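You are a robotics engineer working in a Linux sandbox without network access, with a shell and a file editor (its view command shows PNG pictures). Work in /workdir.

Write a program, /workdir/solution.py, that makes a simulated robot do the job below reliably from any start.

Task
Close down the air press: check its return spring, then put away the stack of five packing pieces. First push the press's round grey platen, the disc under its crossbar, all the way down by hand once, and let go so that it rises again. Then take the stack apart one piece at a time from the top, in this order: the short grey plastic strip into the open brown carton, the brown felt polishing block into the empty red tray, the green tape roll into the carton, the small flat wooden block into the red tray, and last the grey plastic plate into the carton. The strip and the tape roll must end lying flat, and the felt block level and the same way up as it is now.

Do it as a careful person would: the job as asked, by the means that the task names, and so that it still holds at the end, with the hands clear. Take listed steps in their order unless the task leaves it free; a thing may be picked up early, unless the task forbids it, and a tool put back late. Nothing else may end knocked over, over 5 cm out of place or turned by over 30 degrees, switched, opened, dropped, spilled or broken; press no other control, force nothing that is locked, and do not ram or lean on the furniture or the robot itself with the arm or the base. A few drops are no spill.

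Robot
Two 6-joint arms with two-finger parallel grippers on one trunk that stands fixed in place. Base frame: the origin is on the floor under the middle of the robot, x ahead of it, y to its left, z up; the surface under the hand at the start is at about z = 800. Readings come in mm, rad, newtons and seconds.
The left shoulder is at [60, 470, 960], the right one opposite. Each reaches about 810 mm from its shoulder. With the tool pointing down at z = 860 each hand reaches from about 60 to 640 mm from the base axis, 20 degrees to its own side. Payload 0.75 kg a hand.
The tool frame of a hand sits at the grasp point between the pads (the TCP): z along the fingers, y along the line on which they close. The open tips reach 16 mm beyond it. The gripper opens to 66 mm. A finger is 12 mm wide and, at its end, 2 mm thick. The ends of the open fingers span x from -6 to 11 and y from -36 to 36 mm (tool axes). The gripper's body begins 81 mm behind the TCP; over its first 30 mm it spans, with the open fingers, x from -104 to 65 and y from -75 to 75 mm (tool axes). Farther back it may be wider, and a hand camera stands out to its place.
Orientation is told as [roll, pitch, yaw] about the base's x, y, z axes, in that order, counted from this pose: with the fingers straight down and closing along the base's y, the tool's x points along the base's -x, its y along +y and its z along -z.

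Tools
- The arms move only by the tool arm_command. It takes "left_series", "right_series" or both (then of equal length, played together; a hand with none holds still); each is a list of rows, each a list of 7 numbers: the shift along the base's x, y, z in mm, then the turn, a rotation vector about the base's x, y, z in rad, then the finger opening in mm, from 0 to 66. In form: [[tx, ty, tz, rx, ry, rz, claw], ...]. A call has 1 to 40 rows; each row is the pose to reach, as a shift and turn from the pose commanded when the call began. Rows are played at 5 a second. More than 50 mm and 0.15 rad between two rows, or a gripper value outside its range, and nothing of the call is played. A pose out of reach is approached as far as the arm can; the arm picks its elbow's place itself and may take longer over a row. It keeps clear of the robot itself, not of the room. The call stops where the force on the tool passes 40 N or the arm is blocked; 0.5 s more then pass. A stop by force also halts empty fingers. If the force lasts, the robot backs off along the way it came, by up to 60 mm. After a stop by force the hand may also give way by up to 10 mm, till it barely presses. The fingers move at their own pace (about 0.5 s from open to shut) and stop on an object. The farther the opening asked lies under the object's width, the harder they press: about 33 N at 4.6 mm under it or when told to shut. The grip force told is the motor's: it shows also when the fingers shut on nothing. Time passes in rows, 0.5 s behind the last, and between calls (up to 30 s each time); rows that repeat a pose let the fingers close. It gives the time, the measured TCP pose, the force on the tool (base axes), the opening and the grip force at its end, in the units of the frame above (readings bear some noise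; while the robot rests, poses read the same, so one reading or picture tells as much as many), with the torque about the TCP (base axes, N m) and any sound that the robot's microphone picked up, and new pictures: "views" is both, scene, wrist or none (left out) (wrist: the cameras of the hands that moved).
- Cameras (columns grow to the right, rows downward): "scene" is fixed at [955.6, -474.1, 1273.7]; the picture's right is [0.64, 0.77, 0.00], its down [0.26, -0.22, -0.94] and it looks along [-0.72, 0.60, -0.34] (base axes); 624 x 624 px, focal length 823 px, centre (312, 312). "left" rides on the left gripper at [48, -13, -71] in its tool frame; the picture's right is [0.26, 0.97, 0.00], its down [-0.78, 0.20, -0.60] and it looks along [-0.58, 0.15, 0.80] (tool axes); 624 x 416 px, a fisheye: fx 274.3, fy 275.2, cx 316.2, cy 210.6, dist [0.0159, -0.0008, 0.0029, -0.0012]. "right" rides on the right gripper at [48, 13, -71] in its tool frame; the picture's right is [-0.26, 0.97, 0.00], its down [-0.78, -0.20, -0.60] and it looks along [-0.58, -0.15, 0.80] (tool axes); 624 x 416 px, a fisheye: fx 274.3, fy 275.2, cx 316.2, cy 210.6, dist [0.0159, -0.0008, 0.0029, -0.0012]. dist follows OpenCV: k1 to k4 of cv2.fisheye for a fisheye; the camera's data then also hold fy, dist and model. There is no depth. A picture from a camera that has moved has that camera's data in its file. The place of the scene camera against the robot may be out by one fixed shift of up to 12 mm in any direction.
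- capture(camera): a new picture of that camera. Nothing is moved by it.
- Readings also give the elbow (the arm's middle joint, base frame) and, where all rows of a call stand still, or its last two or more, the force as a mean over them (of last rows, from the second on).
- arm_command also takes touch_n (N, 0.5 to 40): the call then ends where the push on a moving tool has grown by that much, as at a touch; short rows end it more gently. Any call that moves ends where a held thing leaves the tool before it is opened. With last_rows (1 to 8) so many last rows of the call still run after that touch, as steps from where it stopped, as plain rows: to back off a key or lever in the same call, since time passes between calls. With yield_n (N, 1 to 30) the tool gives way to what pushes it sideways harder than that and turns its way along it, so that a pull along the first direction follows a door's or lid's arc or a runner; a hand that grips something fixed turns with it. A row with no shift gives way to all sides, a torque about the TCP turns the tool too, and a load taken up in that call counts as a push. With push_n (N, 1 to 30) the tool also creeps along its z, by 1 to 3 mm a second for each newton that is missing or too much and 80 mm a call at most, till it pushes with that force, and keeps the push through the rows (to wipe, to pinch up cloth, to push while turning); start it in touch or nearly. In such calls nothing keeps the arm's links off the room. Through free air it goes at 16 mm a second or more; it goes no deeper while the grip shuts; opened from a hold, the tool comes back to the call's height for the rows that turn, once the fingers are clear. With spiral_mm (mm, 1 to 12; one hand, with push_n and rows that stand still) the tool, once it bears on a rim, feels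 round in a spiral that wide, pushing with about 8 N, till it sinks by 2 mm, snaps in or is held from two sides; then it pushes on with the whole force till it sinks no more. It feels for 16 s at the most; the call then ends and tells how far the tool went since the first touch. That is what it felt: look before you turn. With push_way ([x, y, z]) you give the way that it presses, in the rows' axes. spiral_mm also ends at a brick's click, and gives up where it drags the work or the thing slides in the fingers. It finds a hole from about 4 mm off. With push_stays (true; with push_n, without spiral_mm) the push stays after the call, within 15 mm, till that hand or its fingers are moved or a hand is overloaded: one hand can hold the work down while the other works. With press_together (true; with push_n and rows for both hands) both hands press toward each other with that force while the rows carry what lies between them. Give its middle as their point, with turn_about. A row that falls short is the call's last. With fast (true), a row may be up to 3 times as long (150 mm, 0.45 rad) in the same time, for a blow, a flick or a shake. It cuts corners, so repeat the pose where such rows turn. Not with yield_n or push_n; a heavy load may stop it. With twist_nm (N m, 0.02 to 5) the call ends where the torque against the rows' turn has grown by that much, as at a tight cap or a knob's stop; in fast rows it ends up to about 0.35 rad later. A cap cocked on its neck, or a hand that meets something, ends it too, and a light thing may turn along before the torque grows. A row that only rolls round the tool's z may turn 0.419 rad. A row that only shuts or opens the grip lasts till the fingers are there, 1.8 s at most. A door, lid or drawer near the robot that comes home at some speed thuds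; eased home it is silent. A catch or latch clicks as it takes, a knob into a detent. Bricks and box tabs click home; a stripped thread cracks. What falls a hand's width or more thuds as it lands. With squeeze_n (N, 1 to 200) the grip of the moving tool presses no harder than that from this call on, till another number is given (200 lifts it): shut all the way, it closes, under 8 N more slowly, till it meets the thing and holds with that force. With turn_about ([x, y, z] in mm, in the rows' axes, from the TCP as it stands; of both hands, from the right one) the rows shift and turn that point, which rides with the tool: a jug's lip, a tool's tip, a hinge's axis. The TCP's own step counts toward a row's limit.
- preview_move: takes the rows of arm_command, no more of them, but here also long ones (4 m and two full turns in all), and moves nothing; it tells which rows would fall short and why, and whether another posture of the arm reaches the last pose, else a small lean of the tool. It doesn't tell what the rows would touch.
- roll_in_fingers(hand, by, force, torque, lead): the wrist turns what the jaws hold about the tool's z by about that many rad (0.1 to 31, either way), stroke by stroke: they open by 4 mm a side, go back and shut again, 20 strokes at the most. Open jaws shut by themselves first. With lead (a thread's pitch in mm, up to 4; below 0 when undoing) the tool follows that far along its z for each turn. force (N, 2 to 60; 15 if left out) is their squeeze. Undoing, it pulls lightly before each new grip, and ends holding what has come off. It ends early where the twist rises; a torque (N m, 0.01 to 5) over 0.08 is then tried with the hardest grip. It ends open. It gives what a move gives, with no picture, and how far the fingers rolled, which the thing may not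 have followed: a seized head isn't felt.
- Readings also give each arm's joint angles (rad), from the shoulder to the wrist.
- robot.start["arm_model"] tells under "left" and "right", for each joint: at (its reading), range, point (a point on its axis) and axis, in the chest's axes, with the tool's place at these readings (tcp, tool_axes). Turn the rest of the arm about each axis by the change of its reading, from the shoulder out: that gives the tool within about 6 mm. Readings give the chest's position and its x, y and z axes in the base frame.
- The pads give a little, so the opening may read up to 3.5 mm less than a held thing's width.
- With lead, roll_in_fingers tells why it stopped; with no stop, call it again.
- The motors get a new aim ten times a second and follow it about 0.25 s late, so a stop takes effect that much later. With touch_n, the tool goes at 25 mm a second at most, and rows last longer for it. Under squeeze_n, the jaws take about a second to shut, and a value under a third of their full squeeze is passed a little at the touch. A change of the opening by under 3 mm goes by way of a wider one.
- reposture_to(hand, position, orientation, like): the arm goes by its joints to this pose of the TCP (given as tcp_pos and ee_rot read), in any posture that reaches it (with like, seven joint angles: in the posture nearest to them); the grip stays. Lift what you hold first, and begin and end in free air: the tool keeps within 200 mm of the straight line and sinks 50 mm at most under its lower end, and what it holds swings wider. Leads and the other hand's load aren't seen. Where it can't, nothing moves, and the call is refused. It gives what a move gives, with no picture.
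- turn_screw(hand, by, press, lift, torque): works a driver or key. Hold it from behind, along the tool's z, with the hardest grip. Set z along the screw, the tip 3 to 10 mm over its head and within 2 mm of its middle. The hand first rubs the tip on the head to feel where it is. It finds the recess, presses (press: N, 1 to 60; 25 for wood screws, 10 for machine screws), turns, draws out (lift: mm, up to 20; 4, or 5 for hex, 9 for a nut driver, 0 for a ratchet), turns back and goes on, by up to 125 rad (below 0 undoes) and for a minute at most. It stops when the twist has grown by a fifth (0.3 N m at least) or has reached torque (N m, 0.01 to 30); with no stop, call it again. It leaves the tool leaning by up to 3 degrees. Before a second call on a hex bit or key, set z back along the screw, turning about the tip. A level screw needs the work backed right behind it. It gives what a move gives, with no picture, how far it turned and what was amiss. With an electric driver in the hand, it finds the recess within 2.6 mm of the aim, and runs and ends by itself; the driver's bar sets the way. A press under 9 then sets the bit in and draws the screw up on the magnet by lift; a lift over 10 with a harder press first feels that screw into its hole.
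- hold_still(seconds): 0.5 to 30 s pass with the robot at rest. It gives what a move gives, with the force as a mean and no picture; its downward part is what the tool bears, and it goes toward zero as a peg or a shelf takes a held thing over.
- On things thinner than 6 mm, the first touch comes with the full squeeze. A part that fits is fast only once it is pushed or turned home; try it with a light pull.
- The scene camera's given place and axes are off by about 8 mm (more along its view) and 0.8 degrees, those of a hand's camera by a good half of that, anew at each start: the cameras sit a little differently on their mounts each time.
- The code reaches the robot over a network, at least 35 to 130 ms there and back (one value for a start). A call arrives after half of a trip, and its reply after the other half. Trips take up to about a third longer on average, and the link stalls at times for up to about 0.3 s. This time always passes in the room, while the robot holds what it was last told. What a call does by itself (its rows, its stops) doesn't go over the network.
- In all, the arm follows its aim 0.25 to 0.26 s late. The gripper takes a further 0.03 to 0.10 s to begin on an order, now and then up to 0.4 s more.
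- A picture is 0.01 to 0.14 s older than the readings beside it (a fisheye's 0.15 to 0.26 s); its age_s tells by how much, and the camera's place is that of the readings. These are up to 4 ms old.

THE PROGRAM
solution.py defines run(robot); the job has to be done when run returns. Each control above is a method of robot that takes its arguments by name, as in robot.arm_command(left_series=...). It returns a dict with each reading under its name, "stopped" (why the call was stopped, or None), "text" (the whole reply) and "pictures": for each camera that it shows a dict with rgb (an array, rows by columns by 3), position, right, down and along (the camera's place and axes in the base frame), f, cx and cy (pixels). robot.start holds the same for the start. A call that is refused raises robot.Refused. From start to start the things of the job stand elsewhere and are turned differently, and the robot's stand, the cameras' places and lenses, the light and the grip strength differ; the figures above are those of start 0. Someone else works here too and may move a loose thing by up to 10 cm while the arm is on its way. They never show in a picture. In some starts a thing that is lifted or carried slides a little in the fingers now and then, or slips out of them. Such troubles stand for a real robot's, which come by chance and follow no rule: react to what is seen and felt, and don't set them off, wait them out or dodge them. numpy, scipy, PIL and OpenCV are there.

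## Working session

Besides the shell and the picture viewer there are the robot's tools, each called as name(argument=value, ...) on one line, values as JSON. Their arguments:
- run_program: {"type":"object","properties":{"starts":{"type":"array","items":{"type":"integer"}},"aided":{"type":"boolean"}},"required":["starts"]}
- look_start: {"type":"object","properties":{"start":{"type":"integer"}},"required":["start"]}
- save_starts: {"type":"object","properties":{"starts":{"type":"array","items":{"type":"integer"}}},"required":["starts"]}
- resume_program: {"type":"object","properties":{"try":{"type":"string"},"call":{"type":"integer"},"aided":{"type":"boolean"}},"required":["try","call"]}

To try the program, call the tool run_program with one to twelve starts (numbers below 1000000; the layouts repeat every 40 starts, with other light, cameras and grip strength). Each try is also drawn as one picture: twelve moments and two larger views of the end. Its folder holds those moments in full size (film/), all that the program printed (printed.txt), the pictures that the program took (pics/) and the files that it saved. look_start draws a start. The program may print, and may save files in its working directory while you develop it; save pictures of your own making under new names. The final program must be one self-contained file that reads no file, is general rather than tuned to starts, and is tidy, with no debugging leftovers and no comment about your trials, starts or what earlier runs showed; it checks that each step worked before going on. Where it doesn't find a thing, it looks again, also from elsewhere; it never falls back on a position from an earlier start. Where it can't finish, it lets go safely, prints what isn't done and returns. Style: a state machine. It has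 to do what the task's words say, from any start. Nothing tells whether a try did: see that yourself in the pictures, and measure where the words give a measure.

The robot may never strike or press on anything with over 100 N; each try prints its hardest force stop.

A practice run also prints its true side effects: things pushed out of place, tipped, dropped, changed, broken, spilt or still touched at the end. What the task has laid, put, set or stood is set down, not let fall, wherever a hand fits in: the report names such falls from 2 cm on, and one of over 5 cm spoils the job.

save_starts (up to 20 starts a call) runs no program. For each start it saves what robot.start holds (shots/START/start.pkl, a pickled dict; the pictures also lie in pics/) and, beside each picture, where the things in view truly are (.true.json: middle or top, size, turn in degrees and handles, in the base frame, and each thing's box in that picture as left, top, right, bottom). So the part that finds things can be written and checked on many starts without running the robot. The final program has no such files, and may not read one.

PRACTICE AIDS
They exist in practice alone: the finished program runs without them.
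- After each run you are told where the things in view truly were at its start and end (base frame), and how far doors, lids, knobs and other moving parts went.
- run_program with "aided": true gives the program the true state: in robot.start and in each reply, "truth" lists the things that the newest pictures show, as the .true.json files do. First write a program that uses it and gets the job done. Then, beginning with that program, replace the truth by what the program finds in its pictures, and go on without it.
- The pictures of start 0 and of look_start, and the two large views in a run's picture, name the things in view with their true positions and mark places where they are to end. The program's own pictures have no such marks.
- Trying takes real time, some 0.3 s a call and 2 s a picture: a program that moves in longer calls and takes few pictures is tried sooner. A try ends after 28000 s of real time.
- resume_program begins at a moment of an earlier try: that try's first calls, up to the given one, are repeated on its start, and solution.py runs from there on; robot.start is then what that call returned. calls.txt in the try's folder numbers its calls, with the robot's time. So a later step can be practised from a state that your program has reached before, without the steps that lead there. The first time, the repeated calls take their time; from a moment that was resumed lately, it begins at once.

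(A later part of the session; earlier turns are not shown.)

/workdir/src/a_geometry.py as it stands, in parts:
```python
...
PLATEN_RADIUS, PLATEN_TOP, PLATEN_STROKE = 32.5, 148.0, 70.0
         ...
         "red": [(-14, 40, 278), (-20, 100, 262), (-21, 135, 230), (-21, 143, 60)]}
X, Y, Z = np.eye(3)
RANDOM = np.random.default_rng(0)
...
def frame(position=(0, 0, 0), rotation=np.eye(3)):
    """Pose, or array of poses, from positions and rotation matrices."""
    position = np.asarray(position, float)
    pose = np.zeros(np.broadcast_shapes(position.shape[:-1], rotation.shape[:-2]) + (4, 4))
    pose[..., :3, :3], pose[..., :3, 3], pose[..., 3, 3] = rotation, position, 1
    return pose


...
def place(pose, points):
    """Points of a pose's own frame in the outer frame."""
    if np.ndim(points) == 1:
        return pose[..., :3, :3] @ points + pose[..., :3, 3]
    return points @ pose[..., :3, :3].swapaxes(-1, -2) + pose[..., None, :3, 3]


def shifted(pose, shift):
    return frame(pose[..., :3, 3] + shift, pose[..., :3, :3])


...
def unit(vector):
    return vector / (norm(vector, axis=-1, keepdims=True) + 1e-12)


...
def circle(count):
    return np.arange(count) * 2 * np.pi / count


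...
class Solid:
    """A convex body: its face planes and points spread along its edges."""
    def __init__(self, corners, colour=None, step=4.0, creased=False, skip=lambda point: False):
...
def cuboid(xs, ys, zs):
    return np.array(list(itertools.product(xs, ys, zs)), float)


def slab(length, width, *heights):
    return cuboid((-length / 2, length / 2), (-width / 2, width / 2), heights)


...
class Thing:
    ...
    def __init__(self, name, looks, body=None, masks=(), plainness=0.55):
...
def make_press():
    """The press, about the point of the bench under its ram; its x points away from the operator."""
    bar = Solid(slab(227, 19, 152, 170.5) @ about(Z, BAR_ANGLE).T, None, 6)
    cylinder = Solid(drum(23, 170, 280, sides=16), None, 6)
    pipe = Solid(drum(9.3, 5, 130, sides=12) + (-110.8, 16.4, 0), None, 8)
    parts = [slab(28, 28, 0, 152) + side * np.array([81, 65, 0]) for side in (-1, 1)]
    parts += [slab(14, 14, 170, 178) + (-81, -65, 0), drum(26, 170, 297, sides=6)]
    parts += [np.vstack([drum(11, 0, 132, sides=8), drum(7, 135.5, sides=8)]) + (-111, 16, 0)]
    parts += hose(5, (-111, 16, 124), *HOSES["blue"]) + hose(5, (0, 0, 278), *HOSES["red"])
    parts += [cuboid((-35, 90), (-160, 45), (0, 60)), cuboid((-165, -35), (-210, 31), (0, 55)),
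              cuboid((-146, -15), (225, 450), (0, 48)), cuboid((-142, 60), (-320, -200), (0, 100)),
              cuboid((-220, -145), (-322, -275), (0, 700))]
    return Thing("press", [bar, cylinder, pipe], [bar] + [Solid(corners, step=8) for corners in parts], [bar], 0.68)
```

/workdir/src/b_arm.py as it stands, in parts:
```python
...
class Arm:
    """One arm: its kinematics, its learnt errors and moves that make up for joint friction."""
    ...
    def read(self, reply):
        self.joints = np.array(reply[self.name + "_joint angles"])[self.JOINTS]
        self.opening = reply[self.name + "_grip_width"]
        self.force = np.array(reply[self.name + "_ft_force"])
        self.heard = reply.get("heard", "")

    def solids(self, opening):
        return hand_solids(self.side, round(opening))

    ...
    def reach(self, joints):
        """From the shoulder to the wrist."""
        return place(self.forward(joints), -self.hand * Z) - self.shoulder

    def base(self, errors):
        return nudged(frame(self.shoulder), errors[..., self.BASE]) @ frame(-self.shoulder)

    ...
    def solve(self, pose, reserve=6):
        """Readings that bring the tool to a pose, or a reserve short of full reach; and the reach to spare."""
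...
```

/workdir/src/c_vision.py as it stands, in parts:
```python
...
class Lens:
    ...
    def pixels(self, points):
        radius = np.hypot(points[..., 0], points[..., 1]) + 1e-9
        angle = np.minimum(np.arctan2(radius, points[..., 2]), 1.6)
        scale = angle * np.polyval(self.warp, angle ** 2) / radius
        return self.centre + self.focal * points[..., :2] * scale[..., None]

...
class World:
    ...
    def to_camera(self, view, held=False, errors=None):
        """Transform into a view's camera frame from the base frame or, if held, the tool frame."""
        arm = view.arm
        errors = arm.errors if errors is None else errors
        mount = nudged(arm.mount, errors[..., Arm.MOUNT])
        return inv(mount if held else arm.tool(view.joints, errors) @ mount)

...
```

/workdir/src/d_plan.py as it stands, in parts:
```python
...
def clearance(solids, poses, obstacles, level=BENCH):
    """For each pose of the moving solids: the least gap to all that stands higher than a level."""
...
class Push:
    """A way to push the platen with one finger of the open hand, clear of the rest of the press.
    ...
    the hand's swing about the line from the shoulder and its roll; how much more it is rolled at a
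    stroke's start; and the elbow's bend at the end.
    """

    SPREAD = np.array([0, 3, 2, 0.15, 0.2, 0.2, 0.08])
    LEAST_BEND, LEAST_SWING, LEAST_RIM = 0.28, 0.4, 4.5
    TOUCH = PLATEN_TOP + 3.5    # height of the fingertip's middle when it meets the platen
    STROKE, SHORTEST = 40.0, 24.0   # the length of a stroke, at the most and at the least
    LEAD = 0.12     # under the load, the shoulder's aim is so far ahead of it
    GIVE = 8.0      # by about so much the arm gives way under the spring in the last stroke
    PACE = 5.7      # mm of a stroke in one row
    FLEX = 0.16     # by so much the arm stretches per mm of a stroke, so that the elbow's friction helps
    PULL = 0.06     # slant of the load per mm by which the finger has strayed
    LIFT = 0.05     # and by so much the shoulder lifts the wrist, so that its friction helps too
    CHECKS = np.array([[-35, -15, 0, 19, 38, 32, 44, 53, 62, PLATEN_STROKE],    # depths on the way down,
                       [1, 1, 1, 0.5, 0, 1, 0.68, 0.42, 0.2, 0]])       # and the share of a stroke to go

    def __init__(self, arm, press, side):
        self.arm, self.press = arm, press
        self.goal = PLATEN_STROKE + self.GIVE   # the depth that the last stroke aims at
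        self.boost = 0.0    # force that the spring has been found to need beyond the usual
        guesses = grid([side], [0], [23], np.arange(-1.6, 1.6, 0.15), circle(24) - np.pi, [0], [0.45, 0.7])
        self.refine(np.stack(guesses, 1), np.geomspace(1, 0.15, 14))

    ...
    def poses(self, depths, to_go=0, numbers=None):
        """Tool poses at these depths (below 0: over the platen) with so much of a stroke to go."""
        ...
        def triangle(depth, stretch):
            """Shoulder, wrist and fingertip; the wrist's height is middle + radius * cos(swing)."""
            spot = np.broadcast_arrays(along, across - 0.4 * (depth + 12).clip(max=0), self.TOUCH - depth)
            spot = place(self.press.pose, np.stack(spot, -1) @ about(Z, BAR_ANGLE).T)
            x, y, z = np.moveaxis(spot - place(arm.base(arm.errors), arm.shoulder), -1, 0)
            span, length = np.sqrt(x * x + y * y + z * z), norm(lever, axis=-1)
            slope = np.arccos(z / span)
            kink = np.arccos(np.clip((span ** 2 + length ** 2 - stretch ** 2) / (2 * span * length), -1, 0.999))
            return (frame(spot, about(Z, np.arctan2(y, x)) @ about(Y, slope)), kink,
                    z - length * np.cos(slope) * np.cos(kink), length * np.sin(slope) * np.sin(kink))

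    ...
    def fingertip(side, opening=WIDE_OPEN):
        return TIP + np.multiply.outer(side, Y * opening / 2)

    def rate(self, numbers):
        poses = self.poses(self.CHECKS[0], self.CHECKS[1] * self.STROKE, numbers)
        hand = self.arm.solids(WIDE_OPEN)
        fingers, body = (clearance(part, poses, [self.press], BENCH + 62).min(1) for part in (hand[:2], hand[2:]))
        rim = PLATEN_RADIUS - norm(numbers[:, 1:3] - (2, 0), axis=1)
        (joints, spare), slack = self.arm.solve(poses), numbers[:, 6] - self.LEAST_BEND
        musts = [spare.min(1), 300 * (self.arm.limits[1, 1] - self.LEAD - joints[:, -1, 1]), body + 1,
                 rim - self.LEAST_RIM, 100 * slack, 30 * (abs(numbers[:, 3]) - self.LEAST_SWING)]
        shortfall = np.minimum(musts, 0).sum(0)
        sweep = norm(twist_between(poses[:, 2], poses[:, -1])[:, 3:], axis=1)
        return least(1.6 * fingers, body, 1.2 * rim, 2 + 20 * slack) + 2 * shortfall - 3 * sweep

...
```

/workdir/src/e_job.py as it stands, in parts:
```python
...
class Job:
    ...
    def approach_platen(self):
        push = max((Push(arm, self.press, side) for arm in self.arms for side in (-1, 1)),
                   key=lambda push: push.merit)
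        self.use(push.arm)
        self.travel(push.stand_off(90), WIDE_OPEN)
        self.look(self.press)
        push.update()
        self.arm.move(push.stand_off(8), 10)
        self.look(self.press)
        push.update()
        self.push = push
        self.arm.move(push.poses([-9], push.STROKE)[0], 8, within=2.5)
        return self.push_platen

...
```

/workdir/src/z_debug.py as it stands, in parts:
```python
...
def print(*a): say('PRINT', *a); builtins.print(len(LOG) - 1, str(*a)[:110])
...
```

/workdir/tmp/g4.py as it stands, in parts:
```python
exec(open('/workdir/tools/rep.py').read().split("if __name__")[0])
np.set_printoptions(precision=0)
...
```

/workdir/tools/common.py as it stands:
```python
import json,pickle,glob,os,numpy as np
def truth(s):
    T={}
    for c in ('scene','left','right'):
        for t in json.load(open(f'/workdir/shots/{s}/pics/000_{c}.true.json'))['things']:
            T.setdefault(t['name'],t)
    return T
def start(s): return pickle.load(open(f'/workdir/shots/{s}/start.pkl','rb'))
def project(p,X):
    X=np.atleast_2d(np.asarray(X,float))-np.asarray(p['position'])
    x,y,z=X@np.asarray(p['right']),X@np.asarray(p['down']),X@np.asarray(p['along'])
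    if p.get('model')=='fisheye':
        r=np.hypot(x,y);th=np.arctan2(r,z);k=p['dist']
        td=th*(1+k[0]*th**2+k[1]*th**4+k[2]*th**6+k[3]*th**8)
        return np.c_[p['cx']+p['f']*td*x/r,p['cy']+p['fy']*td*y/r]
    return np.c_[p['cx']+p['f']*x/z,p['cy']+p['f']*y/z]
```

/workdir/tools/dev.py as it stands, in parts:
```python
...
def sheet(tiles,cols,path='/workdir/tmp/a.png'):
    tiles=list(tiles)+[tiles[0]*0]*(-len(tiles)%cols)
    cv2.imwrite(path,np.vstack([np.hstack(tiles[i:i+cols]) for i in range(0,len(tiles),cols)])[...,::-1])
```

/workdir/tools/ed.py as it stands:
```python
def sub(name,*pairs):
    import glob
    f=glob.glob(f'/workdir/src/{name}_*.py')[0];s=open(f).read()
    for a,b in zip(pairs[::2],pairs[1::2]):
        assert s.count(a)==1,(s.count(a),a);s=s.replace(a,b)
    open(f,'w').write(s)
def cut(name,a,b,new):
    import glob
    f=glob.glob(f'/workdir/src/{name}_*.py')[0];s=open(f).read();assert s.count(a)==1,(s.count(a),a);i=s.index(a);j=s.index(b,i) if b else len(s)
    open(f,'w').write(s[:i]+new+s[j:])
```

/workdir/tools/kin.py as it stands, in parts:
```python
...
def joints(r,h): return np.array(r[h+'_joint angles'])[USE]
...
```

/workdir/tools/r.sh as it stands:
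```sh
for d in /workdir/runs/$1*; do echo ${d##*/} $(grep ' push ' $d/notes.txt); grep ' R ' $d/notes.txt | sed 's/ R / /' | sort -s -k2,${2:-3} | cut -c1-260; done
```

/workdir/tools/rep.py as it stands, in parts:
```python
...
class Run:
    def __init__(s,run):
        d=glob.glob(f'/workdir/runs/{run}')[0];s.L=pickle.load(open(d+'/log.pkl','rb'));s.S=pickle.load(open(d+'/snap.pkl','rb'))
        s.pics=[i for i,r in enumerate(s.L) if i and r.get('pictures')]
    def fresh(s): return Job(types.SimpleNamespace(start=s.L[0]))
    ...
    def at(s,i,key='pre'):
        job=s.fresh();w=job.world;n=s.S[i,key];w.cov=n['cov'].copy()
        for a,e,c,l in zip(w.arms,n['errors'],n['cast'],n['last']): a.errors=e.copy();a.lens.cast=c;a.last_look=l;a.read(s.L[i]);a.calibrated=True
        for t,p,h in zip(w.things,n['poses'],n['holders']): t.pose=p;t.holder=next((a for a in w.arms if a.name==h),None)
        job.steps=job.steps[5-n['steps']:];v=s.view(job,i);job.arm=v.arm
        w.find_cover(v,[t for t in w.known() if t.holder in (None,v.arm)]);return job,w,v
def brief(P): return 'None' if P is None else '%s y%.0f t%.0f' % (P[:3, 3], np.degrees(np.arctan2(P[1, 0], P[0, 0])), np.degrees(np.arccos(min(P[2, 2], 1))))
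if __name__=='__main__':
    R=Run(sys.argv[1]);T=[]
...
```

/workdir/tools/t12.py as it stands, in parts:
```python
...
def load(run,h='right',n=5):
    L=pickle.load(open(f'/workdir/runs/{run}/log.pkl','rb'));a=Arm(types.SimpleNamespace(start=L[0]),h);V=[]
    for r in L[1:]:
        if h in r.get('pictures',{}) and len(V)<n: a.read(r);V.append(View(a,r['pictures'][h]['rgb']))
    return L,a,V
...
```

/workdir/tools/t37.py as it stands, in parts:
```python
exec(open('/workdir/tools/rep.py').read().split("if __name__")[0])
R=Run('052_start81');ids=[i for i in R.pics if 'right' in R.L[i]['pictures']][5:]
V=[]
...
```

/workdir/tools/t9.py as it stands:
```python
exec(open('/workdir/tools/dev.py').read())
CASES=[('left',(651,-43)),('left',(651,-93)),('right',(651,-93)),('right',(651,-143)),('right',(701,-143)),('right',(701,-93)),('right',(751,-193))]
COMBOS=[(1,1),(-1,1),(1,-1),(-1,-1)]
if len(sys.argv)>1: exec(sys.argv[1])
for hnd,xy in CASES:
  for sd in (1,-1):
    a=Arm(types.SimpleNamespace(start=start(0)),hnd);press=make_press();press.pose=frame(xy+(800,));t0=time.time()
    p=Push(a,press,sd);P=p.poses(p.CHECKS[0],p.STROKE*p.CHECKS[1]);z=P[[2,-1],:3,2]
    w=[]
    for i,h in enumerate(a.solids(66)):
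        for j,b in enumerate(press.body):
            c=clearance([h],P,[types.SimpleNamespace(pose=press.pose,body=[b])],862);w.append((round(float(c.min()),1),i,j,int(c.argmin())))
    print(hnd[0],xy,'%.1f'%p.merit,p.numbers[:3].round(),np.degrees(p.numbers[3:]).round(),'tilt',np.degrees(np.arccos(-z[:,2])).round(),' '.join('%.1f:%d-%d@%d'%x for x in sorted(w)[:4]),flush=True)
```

```bash
cd /workdir; sh tools/r.sh 060
```

```text
060_start203 28 push right -1.2 [ -1. 1.4 28. -27.2 17.2 29.5 32.4]
116 6 24 30@30 F-18,26|X3/8@29|64@30 F-20,33|X2/6@31|X3/5@30|X3/6@28|X8/9@29|X5/6@28|X4/7@28|X6/7@30|X5/5@29|X4/5@29|X4/6@28|X5/7@28|X3/6@28|X3/7@28|X6/9@28|X4/7@27|X4/8@29|X4/8@28|X6/8@29|X3/6@29|X4/7@29|X3/7@29|X3/7@29|X5/6@29|X4/6@28|X3/7@28|X9/9@28|X5/5@28
267 6 24 42@30 F-1,23|X3/7@30|X3/8@28|53@29 F-19,28|X2/6@29|X3/6@29|X6/8@29|X4/6@29|X3/6@29|X6/8@28|X5/6@28|X3/6@29|X4/7@29|X5/7@31|X3/6@29|X6/8@31|X5/6@29|X5/5@30|X3/5@30|X3/6@29|X5/7@30|X3/6@29|X7/7@29|X5/5@29|X4/6@29|X7/7@30|X4/6@30|X3/6@29|X3/8@30|X4/8@28|
183 6 32 41@28 F-15,25|X3/7@29|63@31 F-25,29|X2/7@30|X5/7@30|X6/7@29|X4/7@30|X5/7@28|X4/7@29|X6/8@29|X4/7@28|X8/8@29|X6/7@29|X5/7@30|X3/7@30|X8/8@29|X6/7@29|X7/7@31|X7/7@30|X7/7@30|X7/7@29|X3/7@28|X5/7@28|X7/7T@31|X6/7@28|X6/7@29|X4/7@29|X4/7@29|X8/8@28|X4/7@3
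060_start212 30 push right -5.4 [ -1. -4.5 27.1 -26.1 51.5 5.9 34.9]
95 6 24 31@29 F-16,30|X3/8@31|X4/9@30|50@29 F-14,32|X2/6@30|X4/7@29|X4/8@28|X5/9@27|X5/9@28|X9/9@28|X3/6@26|X3/8@26|X5/9@27|X9/9T@28|X3/6@28|X4/8@26|X7/9@26|X7/7@27|X3/6@28|X8/8@29|X5/6@27|X3/7@27|X4/9@26|X6/9@28|X7/8@28|X3/7@26|67@29 F2,36|X3/6@30|X3/6@29|X4/
192 6 24 36@29 F1,27|66@29 F-21,30T [69.8] W0 
306 6 24 28@30 F-15,29|X7/9@29|X3/8@29|X9/9T@30|X4/6@26|X5/7@27|X3/8@28|X6/9@27|X7/7@29|X4/6@27|X3/8@27|X7/9@27|X3/9@28|X9/9@29|X4/6@29|X4/8@28|X3/9@27|X9/9@29|X4/6@30|X6/8@29|X3/8@27|66@30 F6,32|X2/6@21|X4/8@28|X4/8@27|X4/9@27|59@29 F-19,34|X4/6@31|X3/6@30|X3
180 6 32 X4/9@27|33@30 F-1,26|63@29 F-2,32T|X4/8@21|X3/8@28|X4/9@28|X5/9@28|X9/9T@30|X4/7@29|X5/8@29|X4/8@29|X4/9@28|X5/8@28|X6/8@28|X4/8@28|X3/8@28|X5/9@28|X6/9@28|X7/8@27|X5/8@27|X4/8@27|X3/9@28|X9/9T@30|X6/8@28|X4/8@28|X6/8@28|X5/8@28|X4/8@27|X4/8@26|X9/9@2
221 6 32 38@29 F-9,26|X4/8@29|X8/8@30|X4/8@25|X3/8@27|49@30 F14,31|X3/7@31|X3/8@29|X4/9@29|X7/9@26|X8/9@28|X3/8@27|X5/9@26|X9/9T@38 [56.5] W0 FAIL
060_start228 28 push right -8.5 [ -1. -7.4 26.4 -27.5 47.6 21.8 34.3]
44 6 24 X4/8@24|X3/8@24|38@27 F31,23|14@23 F-5,25|X/9@19|X5/9@22|66@41 F-20,27 [13.9] W0 FAIL
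85 6 24 34@28 F-9,28|X8/9@28|X5/6@28|X2/6@28|X2/8@28|X8/8T@32 [57.0] W0 FAIL
112 6 24 48@35 F11,19 [0.4] W0 FAIL
147 6 24 39@29 F-6,26|X3/7@30|X3/8@28|52@29 F6,32|X4/6@30|X4/7@29|X7/9@28|X3/6@28|X9/9T@32 [56.4] W0 FAIL
167 6 24 34@29 F-11,27|X8/8T@34 [57.1] W0 FAIL
192 6 24 52@36 F-1,18 [1.5] W0 FAIL
229 6 24 X8/8@29|X8/8T@29|X5/5@27|X3/7@26|66@29 F-7,29|X4/6@20|X5/6@29|X5/5@29|X4/5@28|X6/6@31 [60.0] W0 FAIL
67 6 32 X3/8@25|34@28 F17,24|X9/9T@28|X3/7@25|X6/8@25|X6/7@25|X4/6@26|X4/8@26|X8/8@35 [57.3] W0 FAIL
103 6 32 34@28 F-5,26|X4/9@30|X5/8@29|X8/8@28|X7/7@27|X7/7T@33 [57.9] W0 FAIL
130 6 32 38@27 F-4,26|X6/8@29|68@30 F5,30T [70.0] W0 
157 6 32 40@28 F-2,24|X8/8@32 [-0.0] W0 FAIL
184 6 32 39@28 F-3,27|X7/7T@29|66@31 F-9,31 [68.6] W0 FAIL
204 6 32 36@28 F-2,26|X6/8@28|X7/7T@34 [57.5] W0 FAIL
237 6 32 X8/8@37 [-0.0] W0 FAIL
```

```bash
cd /workdir; cat > tmp/g5.py <<'E'
exec(open('/workdir/tools/dev.py').read())
A={h:Arm(types.SimpleNamespace(start=start(0)),h) for h in('left','right')}
D=[]
for f in sorted(glob.glob('runs/0[3456]*/log.pkl')):
    try: L=pickle.load(open(f,'rb'))
    except Exception: continue
    for r in L[1:]:
        for h,a in A.items():
            if h+'_series' in r.get('args',{}) and not r['stopped']:
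                a.read(r);u=unit(a.reach(a.joints));D.append((a.joints[2]-a.crook,u@a.force,unit(Z-u[2]*u)@a.force))
D=np.array(D);pickle.dump(D,open('tmp/fr.pkl','wb'))
E=[-.2,-.1,0,.1,.15,.2,.25,.3,.35,.4,.45,.5,.6,.7,.8,1,1.3,1.6,2]
for lo,hi in zip(E,E[1:]):
    m=(D[:,0]>lo)&(D[:,0]<=hi)&(abs(D[:,2])<12)
    if m.sum(): print(lo,hi,m.sum(),np.percentile(abs(D[m,1]),[50,80,95,100]))
E
python tmp/g5.py
```

```text
-0.2 -0.1 44 [12.  22.4 25.  26.6]
0 0.1 3 [12.3 21.1 25.4 26.9]
0.1 0.15 1 [13.4 13.4 13.4 13.4]
0.15 0.2 31 [10.6 17.6 28.3 30. ]
0.2 0.25 44 [15.5 25.2 28.8 31.3]
0.25 0.3 159 [14.7 26.5 34.1 37.1]
0.3 0.35 59 [17.5 28.7 33.6 36. ]
0.35 0.4 407 [26.3 32.9 35.9 38.4]
0.4 0.45 496 [20.4 30.2 34.  38.9]
0.45 0.5 378 [25.8 31.5 35.1 37.7]
0.5 0.6 594 [21.3 30.1 33.8 36.7]
0.6 0.7 375 [12.2 28.7 31.9 36.3]
0.7 0.8 546 [ 8.5 25.9 30.9 34.6]
0.8 1 1405 [ 6.7 22.6 26.4 33.4]
1 1.3 1336 [ 7.7 20.3 22.9 38. ]
1.3 1.6 789 [ 4.8  9.9 17.6 21.3]
1.6 2 1186 [ 6.2 11.2 13.4 16.7]
```

```bash
cd /workdir; cat > tmp/g6.py <<'E'
exec(open('/workdir/tools/rep.py').read().split("if __name__")[0])
R=Run('052_start81');ids=[i for i in R.pics if 'right' in R.L[i]['pictures']][5:];T=[]
for i in ids[:9]:
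    job,w,v=R.at(i,'post');M=w.to_camera(v)@job.press.pose;eye=inv(M)[:3,3]
    c=np.array([-81,-65,140.]);f=unit(c-eye);r=unit(np.cross(f,Z));d=np.cross(f,r);n=340;s=0.36
    gx,gy=np.meshgrid((np.arange(n)-n/2)*s,(np.arange(n)-n/2)*s);P=c+gx[...,None]*r+gy[...,None]*d
    im=cv2.remap((255*(v.rgb/200.).clip(0,1)**.6).astype('u1'),v.lens.pixels(place(M,P.reshape(-1,3))).reshape(n,n,2).astype('f4'),None,cv2.INTER_CUBIC)
    for j in (0,1,3):
        q=Solid(job.press.body[j].corners,step=4).points-eye;q=q/(q@f)[:,None]*norm(c-eye)
        for u in np.c_[q@r,q@d]/s+n/2: cv2.circle(im,(int(u[0]*16),int(u[1]*16)),12,(0,255,255) if j else (255,255,0),-1,cv2.LINE_AA,4)
    cv2.putText(im,str(eye.round()),(3,14),0,.45,(255,255,0));T.append(im)
sheet(T,3)
E
python tmp/g6.py
```

```text
(no output)
```

View /workdir/tmp/a.png

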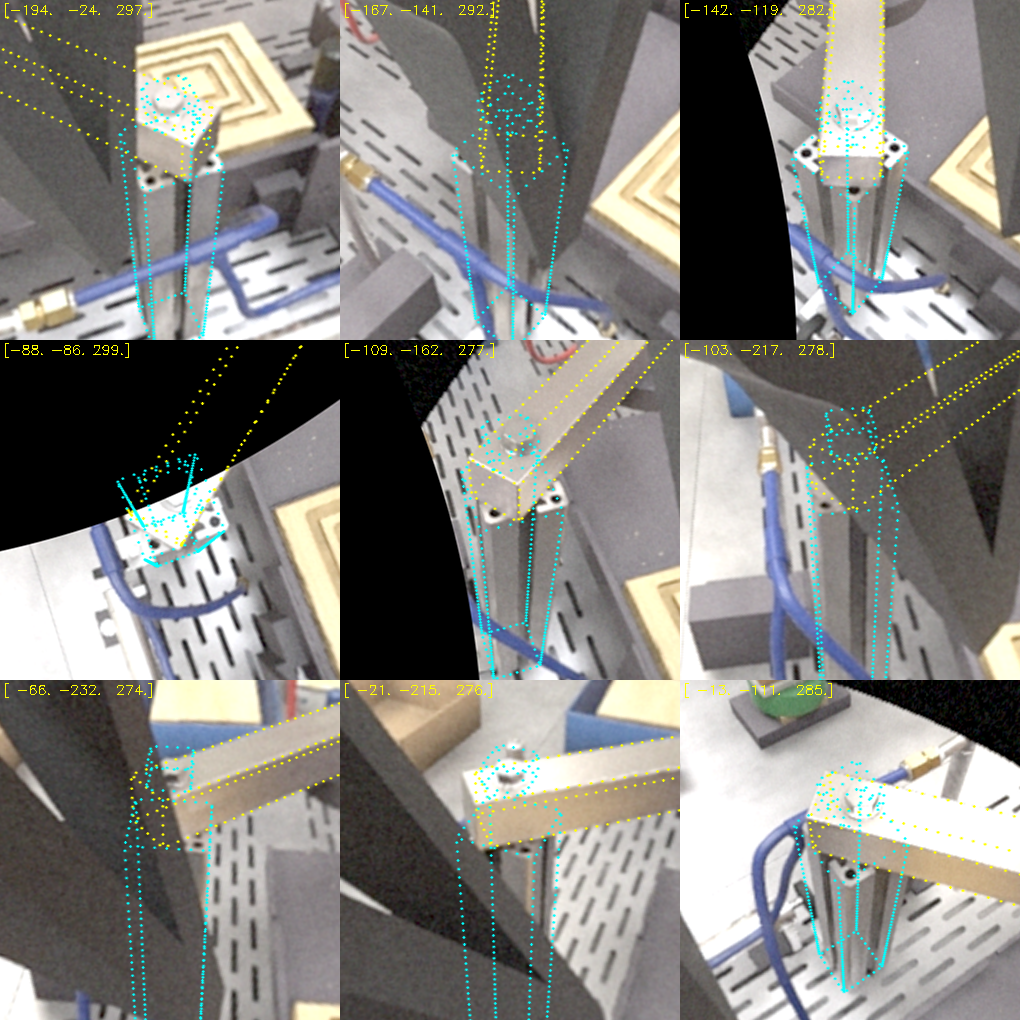

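```bash
cd /workdir; rm -rf tmp/src_preflank; cp -r src tmp/src_preflank; cat > tmp/e.py <<'E'
from ed import *
sub('a','''cuboid((-142, 60), (-320, -200), (0, 100)),
              cuboid((-220, -145), (-322, -275), (0, 700))]''',
'''cuboid((-142, -15), (-310, -220), (0, 90)),
              cuboid((-30, 70), (-195, -72), (0, 72)), cuboid((-28, 60), (-320, -197), (0, 105)),
              slab(28, 28, 0, 700) + POLE, slab(34, 34, 250, 700) + (-198, -302, 0)]''',
'''X, Y, Z = np.eye(3)''','''POLE = np.array([-161.0, -291.0, 0.0])     # an upright beside the press, in its frame
X, Y, Z = np.eye(3)''')
sub('d','def __init__(self, arm, press, side):','def __init__(self, arm, press, side, flank):',
'[side], [0], [23],','[side], [0], [23 * flank],',
'across - 0.4 * (depth + 12).clip(max=0)','across * (1 - (depth + 12).clip(max=0) / 60)',
'''        rim = PLATEN_RADIUS - norm(numbers''','''        wrists, pole = place(poses, -self.arm.hand * Z), place(self.press.pose, POLE)
        wrists, pole = ((point - place(self.arm.base(self.arm.errors), self.arm.shoulder)) * (1, 1, 0) for point in (wrists, pole))
        self.lat = abs(np.cross(unit(wrists), pole)[..., 2])
        body = np.minimum(body, self.lat.min(1) - self.POLE_GAP)
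        rim = PLATEN_RADIUS - norm(numbers''',
'''    LEAD = 0.12''','''    POLE_GAP = 46.0
    LEAD = 0.12''')
sub('e','''max((Push(arm, self.press, side) for arm in self.arms for side in (-1, 1)),
                   key=''','''max((Push(arm, self.press, side, flank) for arm in self.arms
                    for side in (-1, 1) for flank in {1, arm.side}), key=''')
E
PYTHONPATH=tools python tmp/e.py; sed -i 's/  for sd in (1,-1):/  for sd,fl in COMBOS:/; s/Push(a,press,sd)/Push(a,press,sd,fl)/; s/,flush=True/,p.lat[0].round(),flush=True/' tools/t9.py; for S in 40 28 18; do python tools/t9.py "CASES=CASES[4:6];COMBOS=COMBOS[2:];S=Push.STROKE=$S;L=72-S;Push.CHECKS=np.array([[-35,-15,0,S,L/2,L,72-.75*S,72-.5*S,72-.25*S,70],[1,1,1,0,1,1,.75,.5,.25,0]])"; done
```

```text
r (701, -143) 4.4 [  1.  -6. -25.] [  47. -141.   -2.   32.] tilt [85. 66.] 5.4:0-4@3 6.3:1-17@9 6.8:1-1@3 7.2:5-1@9 [53. 56. 57. 82. 57. 58. 62. 67. 74. 83.]
r (701, -143) 2.1 [ -1. -11. -24.] [ 40.  66. -31.  28.] tilt [81. 59.] 4.1:6-0@9 4.1:7-18@8 4.6:9-1@9 5.4:0-1@3 [51. 54. 55. 88. 55. 55. 61. 68. 78. 90.]
r (701, -93) 1.5 [  1.  -6. -26.] [  42. -130.   -9.   30.] tilt [86. 67.] 3.1:5-1@9 4.0:4-1@9 4.3:1-0@1 4.3:3-1@9 [49. 53. 53. 81. 54. 54. 58. 64. 72. 82.]
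r (701, -93) -0.9 [ -1.  -9. -18.] [ 41.  66. -23.  24.] tilt [84. 62.] 0.6:6-0@9 1.1:4-1@9 1.1:7-18@8 1.6:2-1@9 [47. 49. 50. 81. 50. 50. 55. 61. 70. 83.]
r (701, -143) 5.1 [  1.  -9. -23.] [  47. -139.   -7.   31.] tilt [81. 66.] 5.6:1-1@8 6.2:1-17@8 6.9:0-4@3 7.7:5-1@9 [56. 59. 60. 79. 60. 61. 64. 69. 75. 82.]
r (701, -143) 2.2 [ -1. -10. -20.] [ 41.  64. -25.  25.] tilt [76. 59.] 4.2:6-0@9 4.4:9-1@9 4.8:0-1@3 5.0:7-18@8 [57. 60. 60. 87. 61. 61. 66. 73. 80. 89.]
r (701, -93) 3.4 [  1.  -8. -25.] [  44. -135.   -4.   31.] tilt [82. 68.] 3.9:1-17@8 4.1:1-1@5 5.7:1-0@1 5.9:3-1@6 [52. 56. 56. 77. 57. 57. 61. 66. 72. 80.]
r (701, -93) 0.4 [ -1.  -9. -24.] [ 37.  70. -32.  22.] tilt [79. 61.] 2.2:6-0@9 2.3:9-1@9 2.7:7-18@7 3.0:2-1@9 [49. 53. 53. 83. 54. 54. 59. 66. 74. 85.]
r (701, -143) 5.5 [  1.  -9. -23.] [  48. -140.   -6.   33.] tilt [77. 66.] 5.0:1-17@8 5.1:1-1@7 6.0:0-4@3 8.5:5-1@9 [61. 64. 65. 79. 66. 67. 70. 73. 77. 81.]
r (701, -143) 2.4 [ -1. -11. -21.] [ 40.  64. -12.  24.] tilt [71. 58.] 3.7:0-1@3 3.8:0-0@3 4.2:6-0@8 4.3:7-18@5 [63. 67. 67. 87. 68. 69. 73. 78. 83. 90.]
r (701, -93) 4.2 [  1. -10. -24.] [  44. -136.   -6.   29.] tilt [78. 67.] 4.6:1-17@8 4.8:0-4@3 4.8:1-1@9 7.8:5-1@9 [55. 58. 59. 75. 59. 60. 64. 68. 72. 77.]
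r (701, -93) 0.7 [ -1. -12. -24.] [ 36.  70. -17.  22.] tilt [72. 59.] 2.4:6-0@9 2.5:0-1@3 2.5:9-1@9 2.6:0-0@3 [56. 59. 60. 83. 60. 61. 66. 71. 78. 85.]
```

```bash
cd /workdir; cat > tmp/g7.py <<'E'
exec(open('/workdir/tools/dev.py').read())
S=Push.STROKE=28;L=72-S;Push.CHECKS=np.array([[-35,-15,0,S,L/2,L,72-.75*S,72-.5*S,72-.25*S,70],[1,1,1,0,1,1,.75,.5,.25,0]])
for hnd,xy,sd,fl in (('right',(701,-93),1,-1),('right',(701,-143),1,-1),('right',(651,-143),-1,-1),('right',(651,-93),-1,1),('left',(651,-43),-1,1)):
    a=Arm(types.SimpleNamespace(start=start(0)),hnd);press=make_press();press.pose=frame(xy+(800,))
    p=Push(a,press,sd,fl);P=p.poses([-35],S)[0];print(xy,'%.1f'%p.merit,np.degrees(p.numbers[3:]),[place(inv(press.pose)@P,p.fingertip(s)) for s in (sd,-sd)],place(inv(press.pose)@P,-a.hand*Z))
    for way in ((-.85,.2,.7),(-.85,0,.7),(-.6,.1,1),(-.3,.15,1),(-1,0,.5)):
        Q=shifted(P,np.outer([0,15,30,45,60,75,90],way));u=unit((place(Q,-a.hand*Z)-a.shoulder)*(1,1,0))
        print('  ',way,clearance(a.solids(66),Q,[press]).round(),np.cross(place(press.pose,POLE)-a.shoulder,u)[[0,-1],2].round(),a.solve(Q)[1][[0,-1]].round())
E
python tmp/g7.py
```

```text
(701, -93) 3.4 [  43.2 -135.4   -6.2   28.3] [array([ 14.9, -30.2, 186.5]), array([ 32.4, -32.8, 250.1])] [ -86.5 -215.9  241.1]
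   (-0.85, 0.2, 0.7) [14.  6. 11. 10. 13. 19. 28.] [51. 88.] [  9. -36.]
   (-0.85, 0, 0.7) [14.  6. 13. 17. 24. 25. 22.] [51. 72.] [  9. -34.]
   (-0.6, 0.1, 1) [14.  9. 12. 13. 14. 20. 23.] [51. 73.] [ 9. 26.]
   (-0.3, 0.15, 1) [14. 11. 11.  9.  6.  7.  7.] [51. 69.] [ 9. 23.]
   (-1, 0, 0.5) [14.  4.  7. 14. 20. 22. 20.] [51. 76.] [9. 2.]
(701, -143) 5.1 [  48.5 -138.2   -7.5   30.8] [array([ 13. , -28.4, 186.5]), array([ 30.2, -28.7, 250.2])] [ -77.8 -218.6  244.5]
   (-0.85, 0.2, 0.7) [13.  7.  9.  8. 11. 19. 28.] [55. 86.] [  3. -34.]
   (-0.85, 0, 0.7) [13.  7. 13. 15. 20. 27. 23.] [55. 69.] [  3. -38.]
   (-0.6, 0.1, 1) [13. 11. 10.  9. 13. 19. 23.] [55. 73.] [ 3. 19.]
   (-0.3, 0.15, 1) [13. 11. 10.  7.  6.  7.  6.] [55. 71.] [ 3. 28.]
   (-1, 0, 0.5) [13.  7.  7. 15. 21. 23. 20.] [55. 72.] [ 3. -7.]
(651, -143) 6.6 [ 36.3  68.3 -13.7  37.3] [array([ 15.6, -27.3, 186.5]), array([ 49.7, -20.4, 242.5])] [ -47.8 -211.   286.5]
   (-0.85, 0.2, 0.7) [12. 10.  8. -0. -4.  1. 11.] [55. 84.] [35. 84.]
   (-0.85, 0, 0.7) [12. 12. 12.  5.  6. 11. 20.] [55. 69.] [35. 88.]
   (-0.6, 0.1, 1) [12. 11.  8. 10.  7. 14. 21.] [55. 72.] [35. 55.]
   (-0.3, 0.15, 1) [12.  9.  8.  6.  4.  4.  4.] [55. 70.] [35. 30.]
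   (-1, 0, 0.5) [12. 12.  9.  7.  9. 16. 23.] [55. 72.] [ 35. 107.]
(651, -93) 3.7 [-33.5  24.6  10.6  28.2] [array([-28. ,  20.4, 186.5]), array([-40.7,  81.1, 163.9])] [-219.2   53.8  287.1]
   (-0.85, 0.2, 0.7) [19. 29. 30. 30. 30. 30. 30.] [269. 312.] [22. 35.]
   (-0.85, 0, 0.7) [19. 26. 30. 30. 30. 30. 30.] [269. 306.] [22. 49.]
   (-0.6, 0.1, 1) [19. 25. 30. 30. 30. 30. 30.] [269. 298.] [22. 20.]
   (-0.3, 0.15, 1) [19. 23. 28. 30. 25. 26. 28.] [269. 287.] [22.  2.]
   (-1, 0, 0.5) [19. 28. 30. 30. 30. 30. 30.] [269. 313.] [22. 62.]
(651, -43) 7.6 [ 26.4  38.7 -15.3  44. ] [array([-13.1,  30.8, 186.5]), array([-14.3,  31.9, 252.5])] [-217.7  102.7  214.7]
   (-0.85, 0.2, 0.7) [10.  8. 15. 25. 30. 30. 30.] [223. 142.] [47. 99.]
   (-0.85, 0, 0.7) [10.  9. 17. 25. 30. 30. 30.] [223. 123.] [47. 85.]
   (-0.6, 0.1, 1) [10.  4. 10. 16. 24. 30. 30.] [223. 164.] [47. 72.]
   (-0.3, 0.15, 1) [10.  3.  2. 14. 19. 13. 15.] [223. 205.] [47. 59.]
   (-1, 0, 0.5) [10. 12. 19. 30. 30. 30. 30.] [223. 103.] [47. 96.]
```

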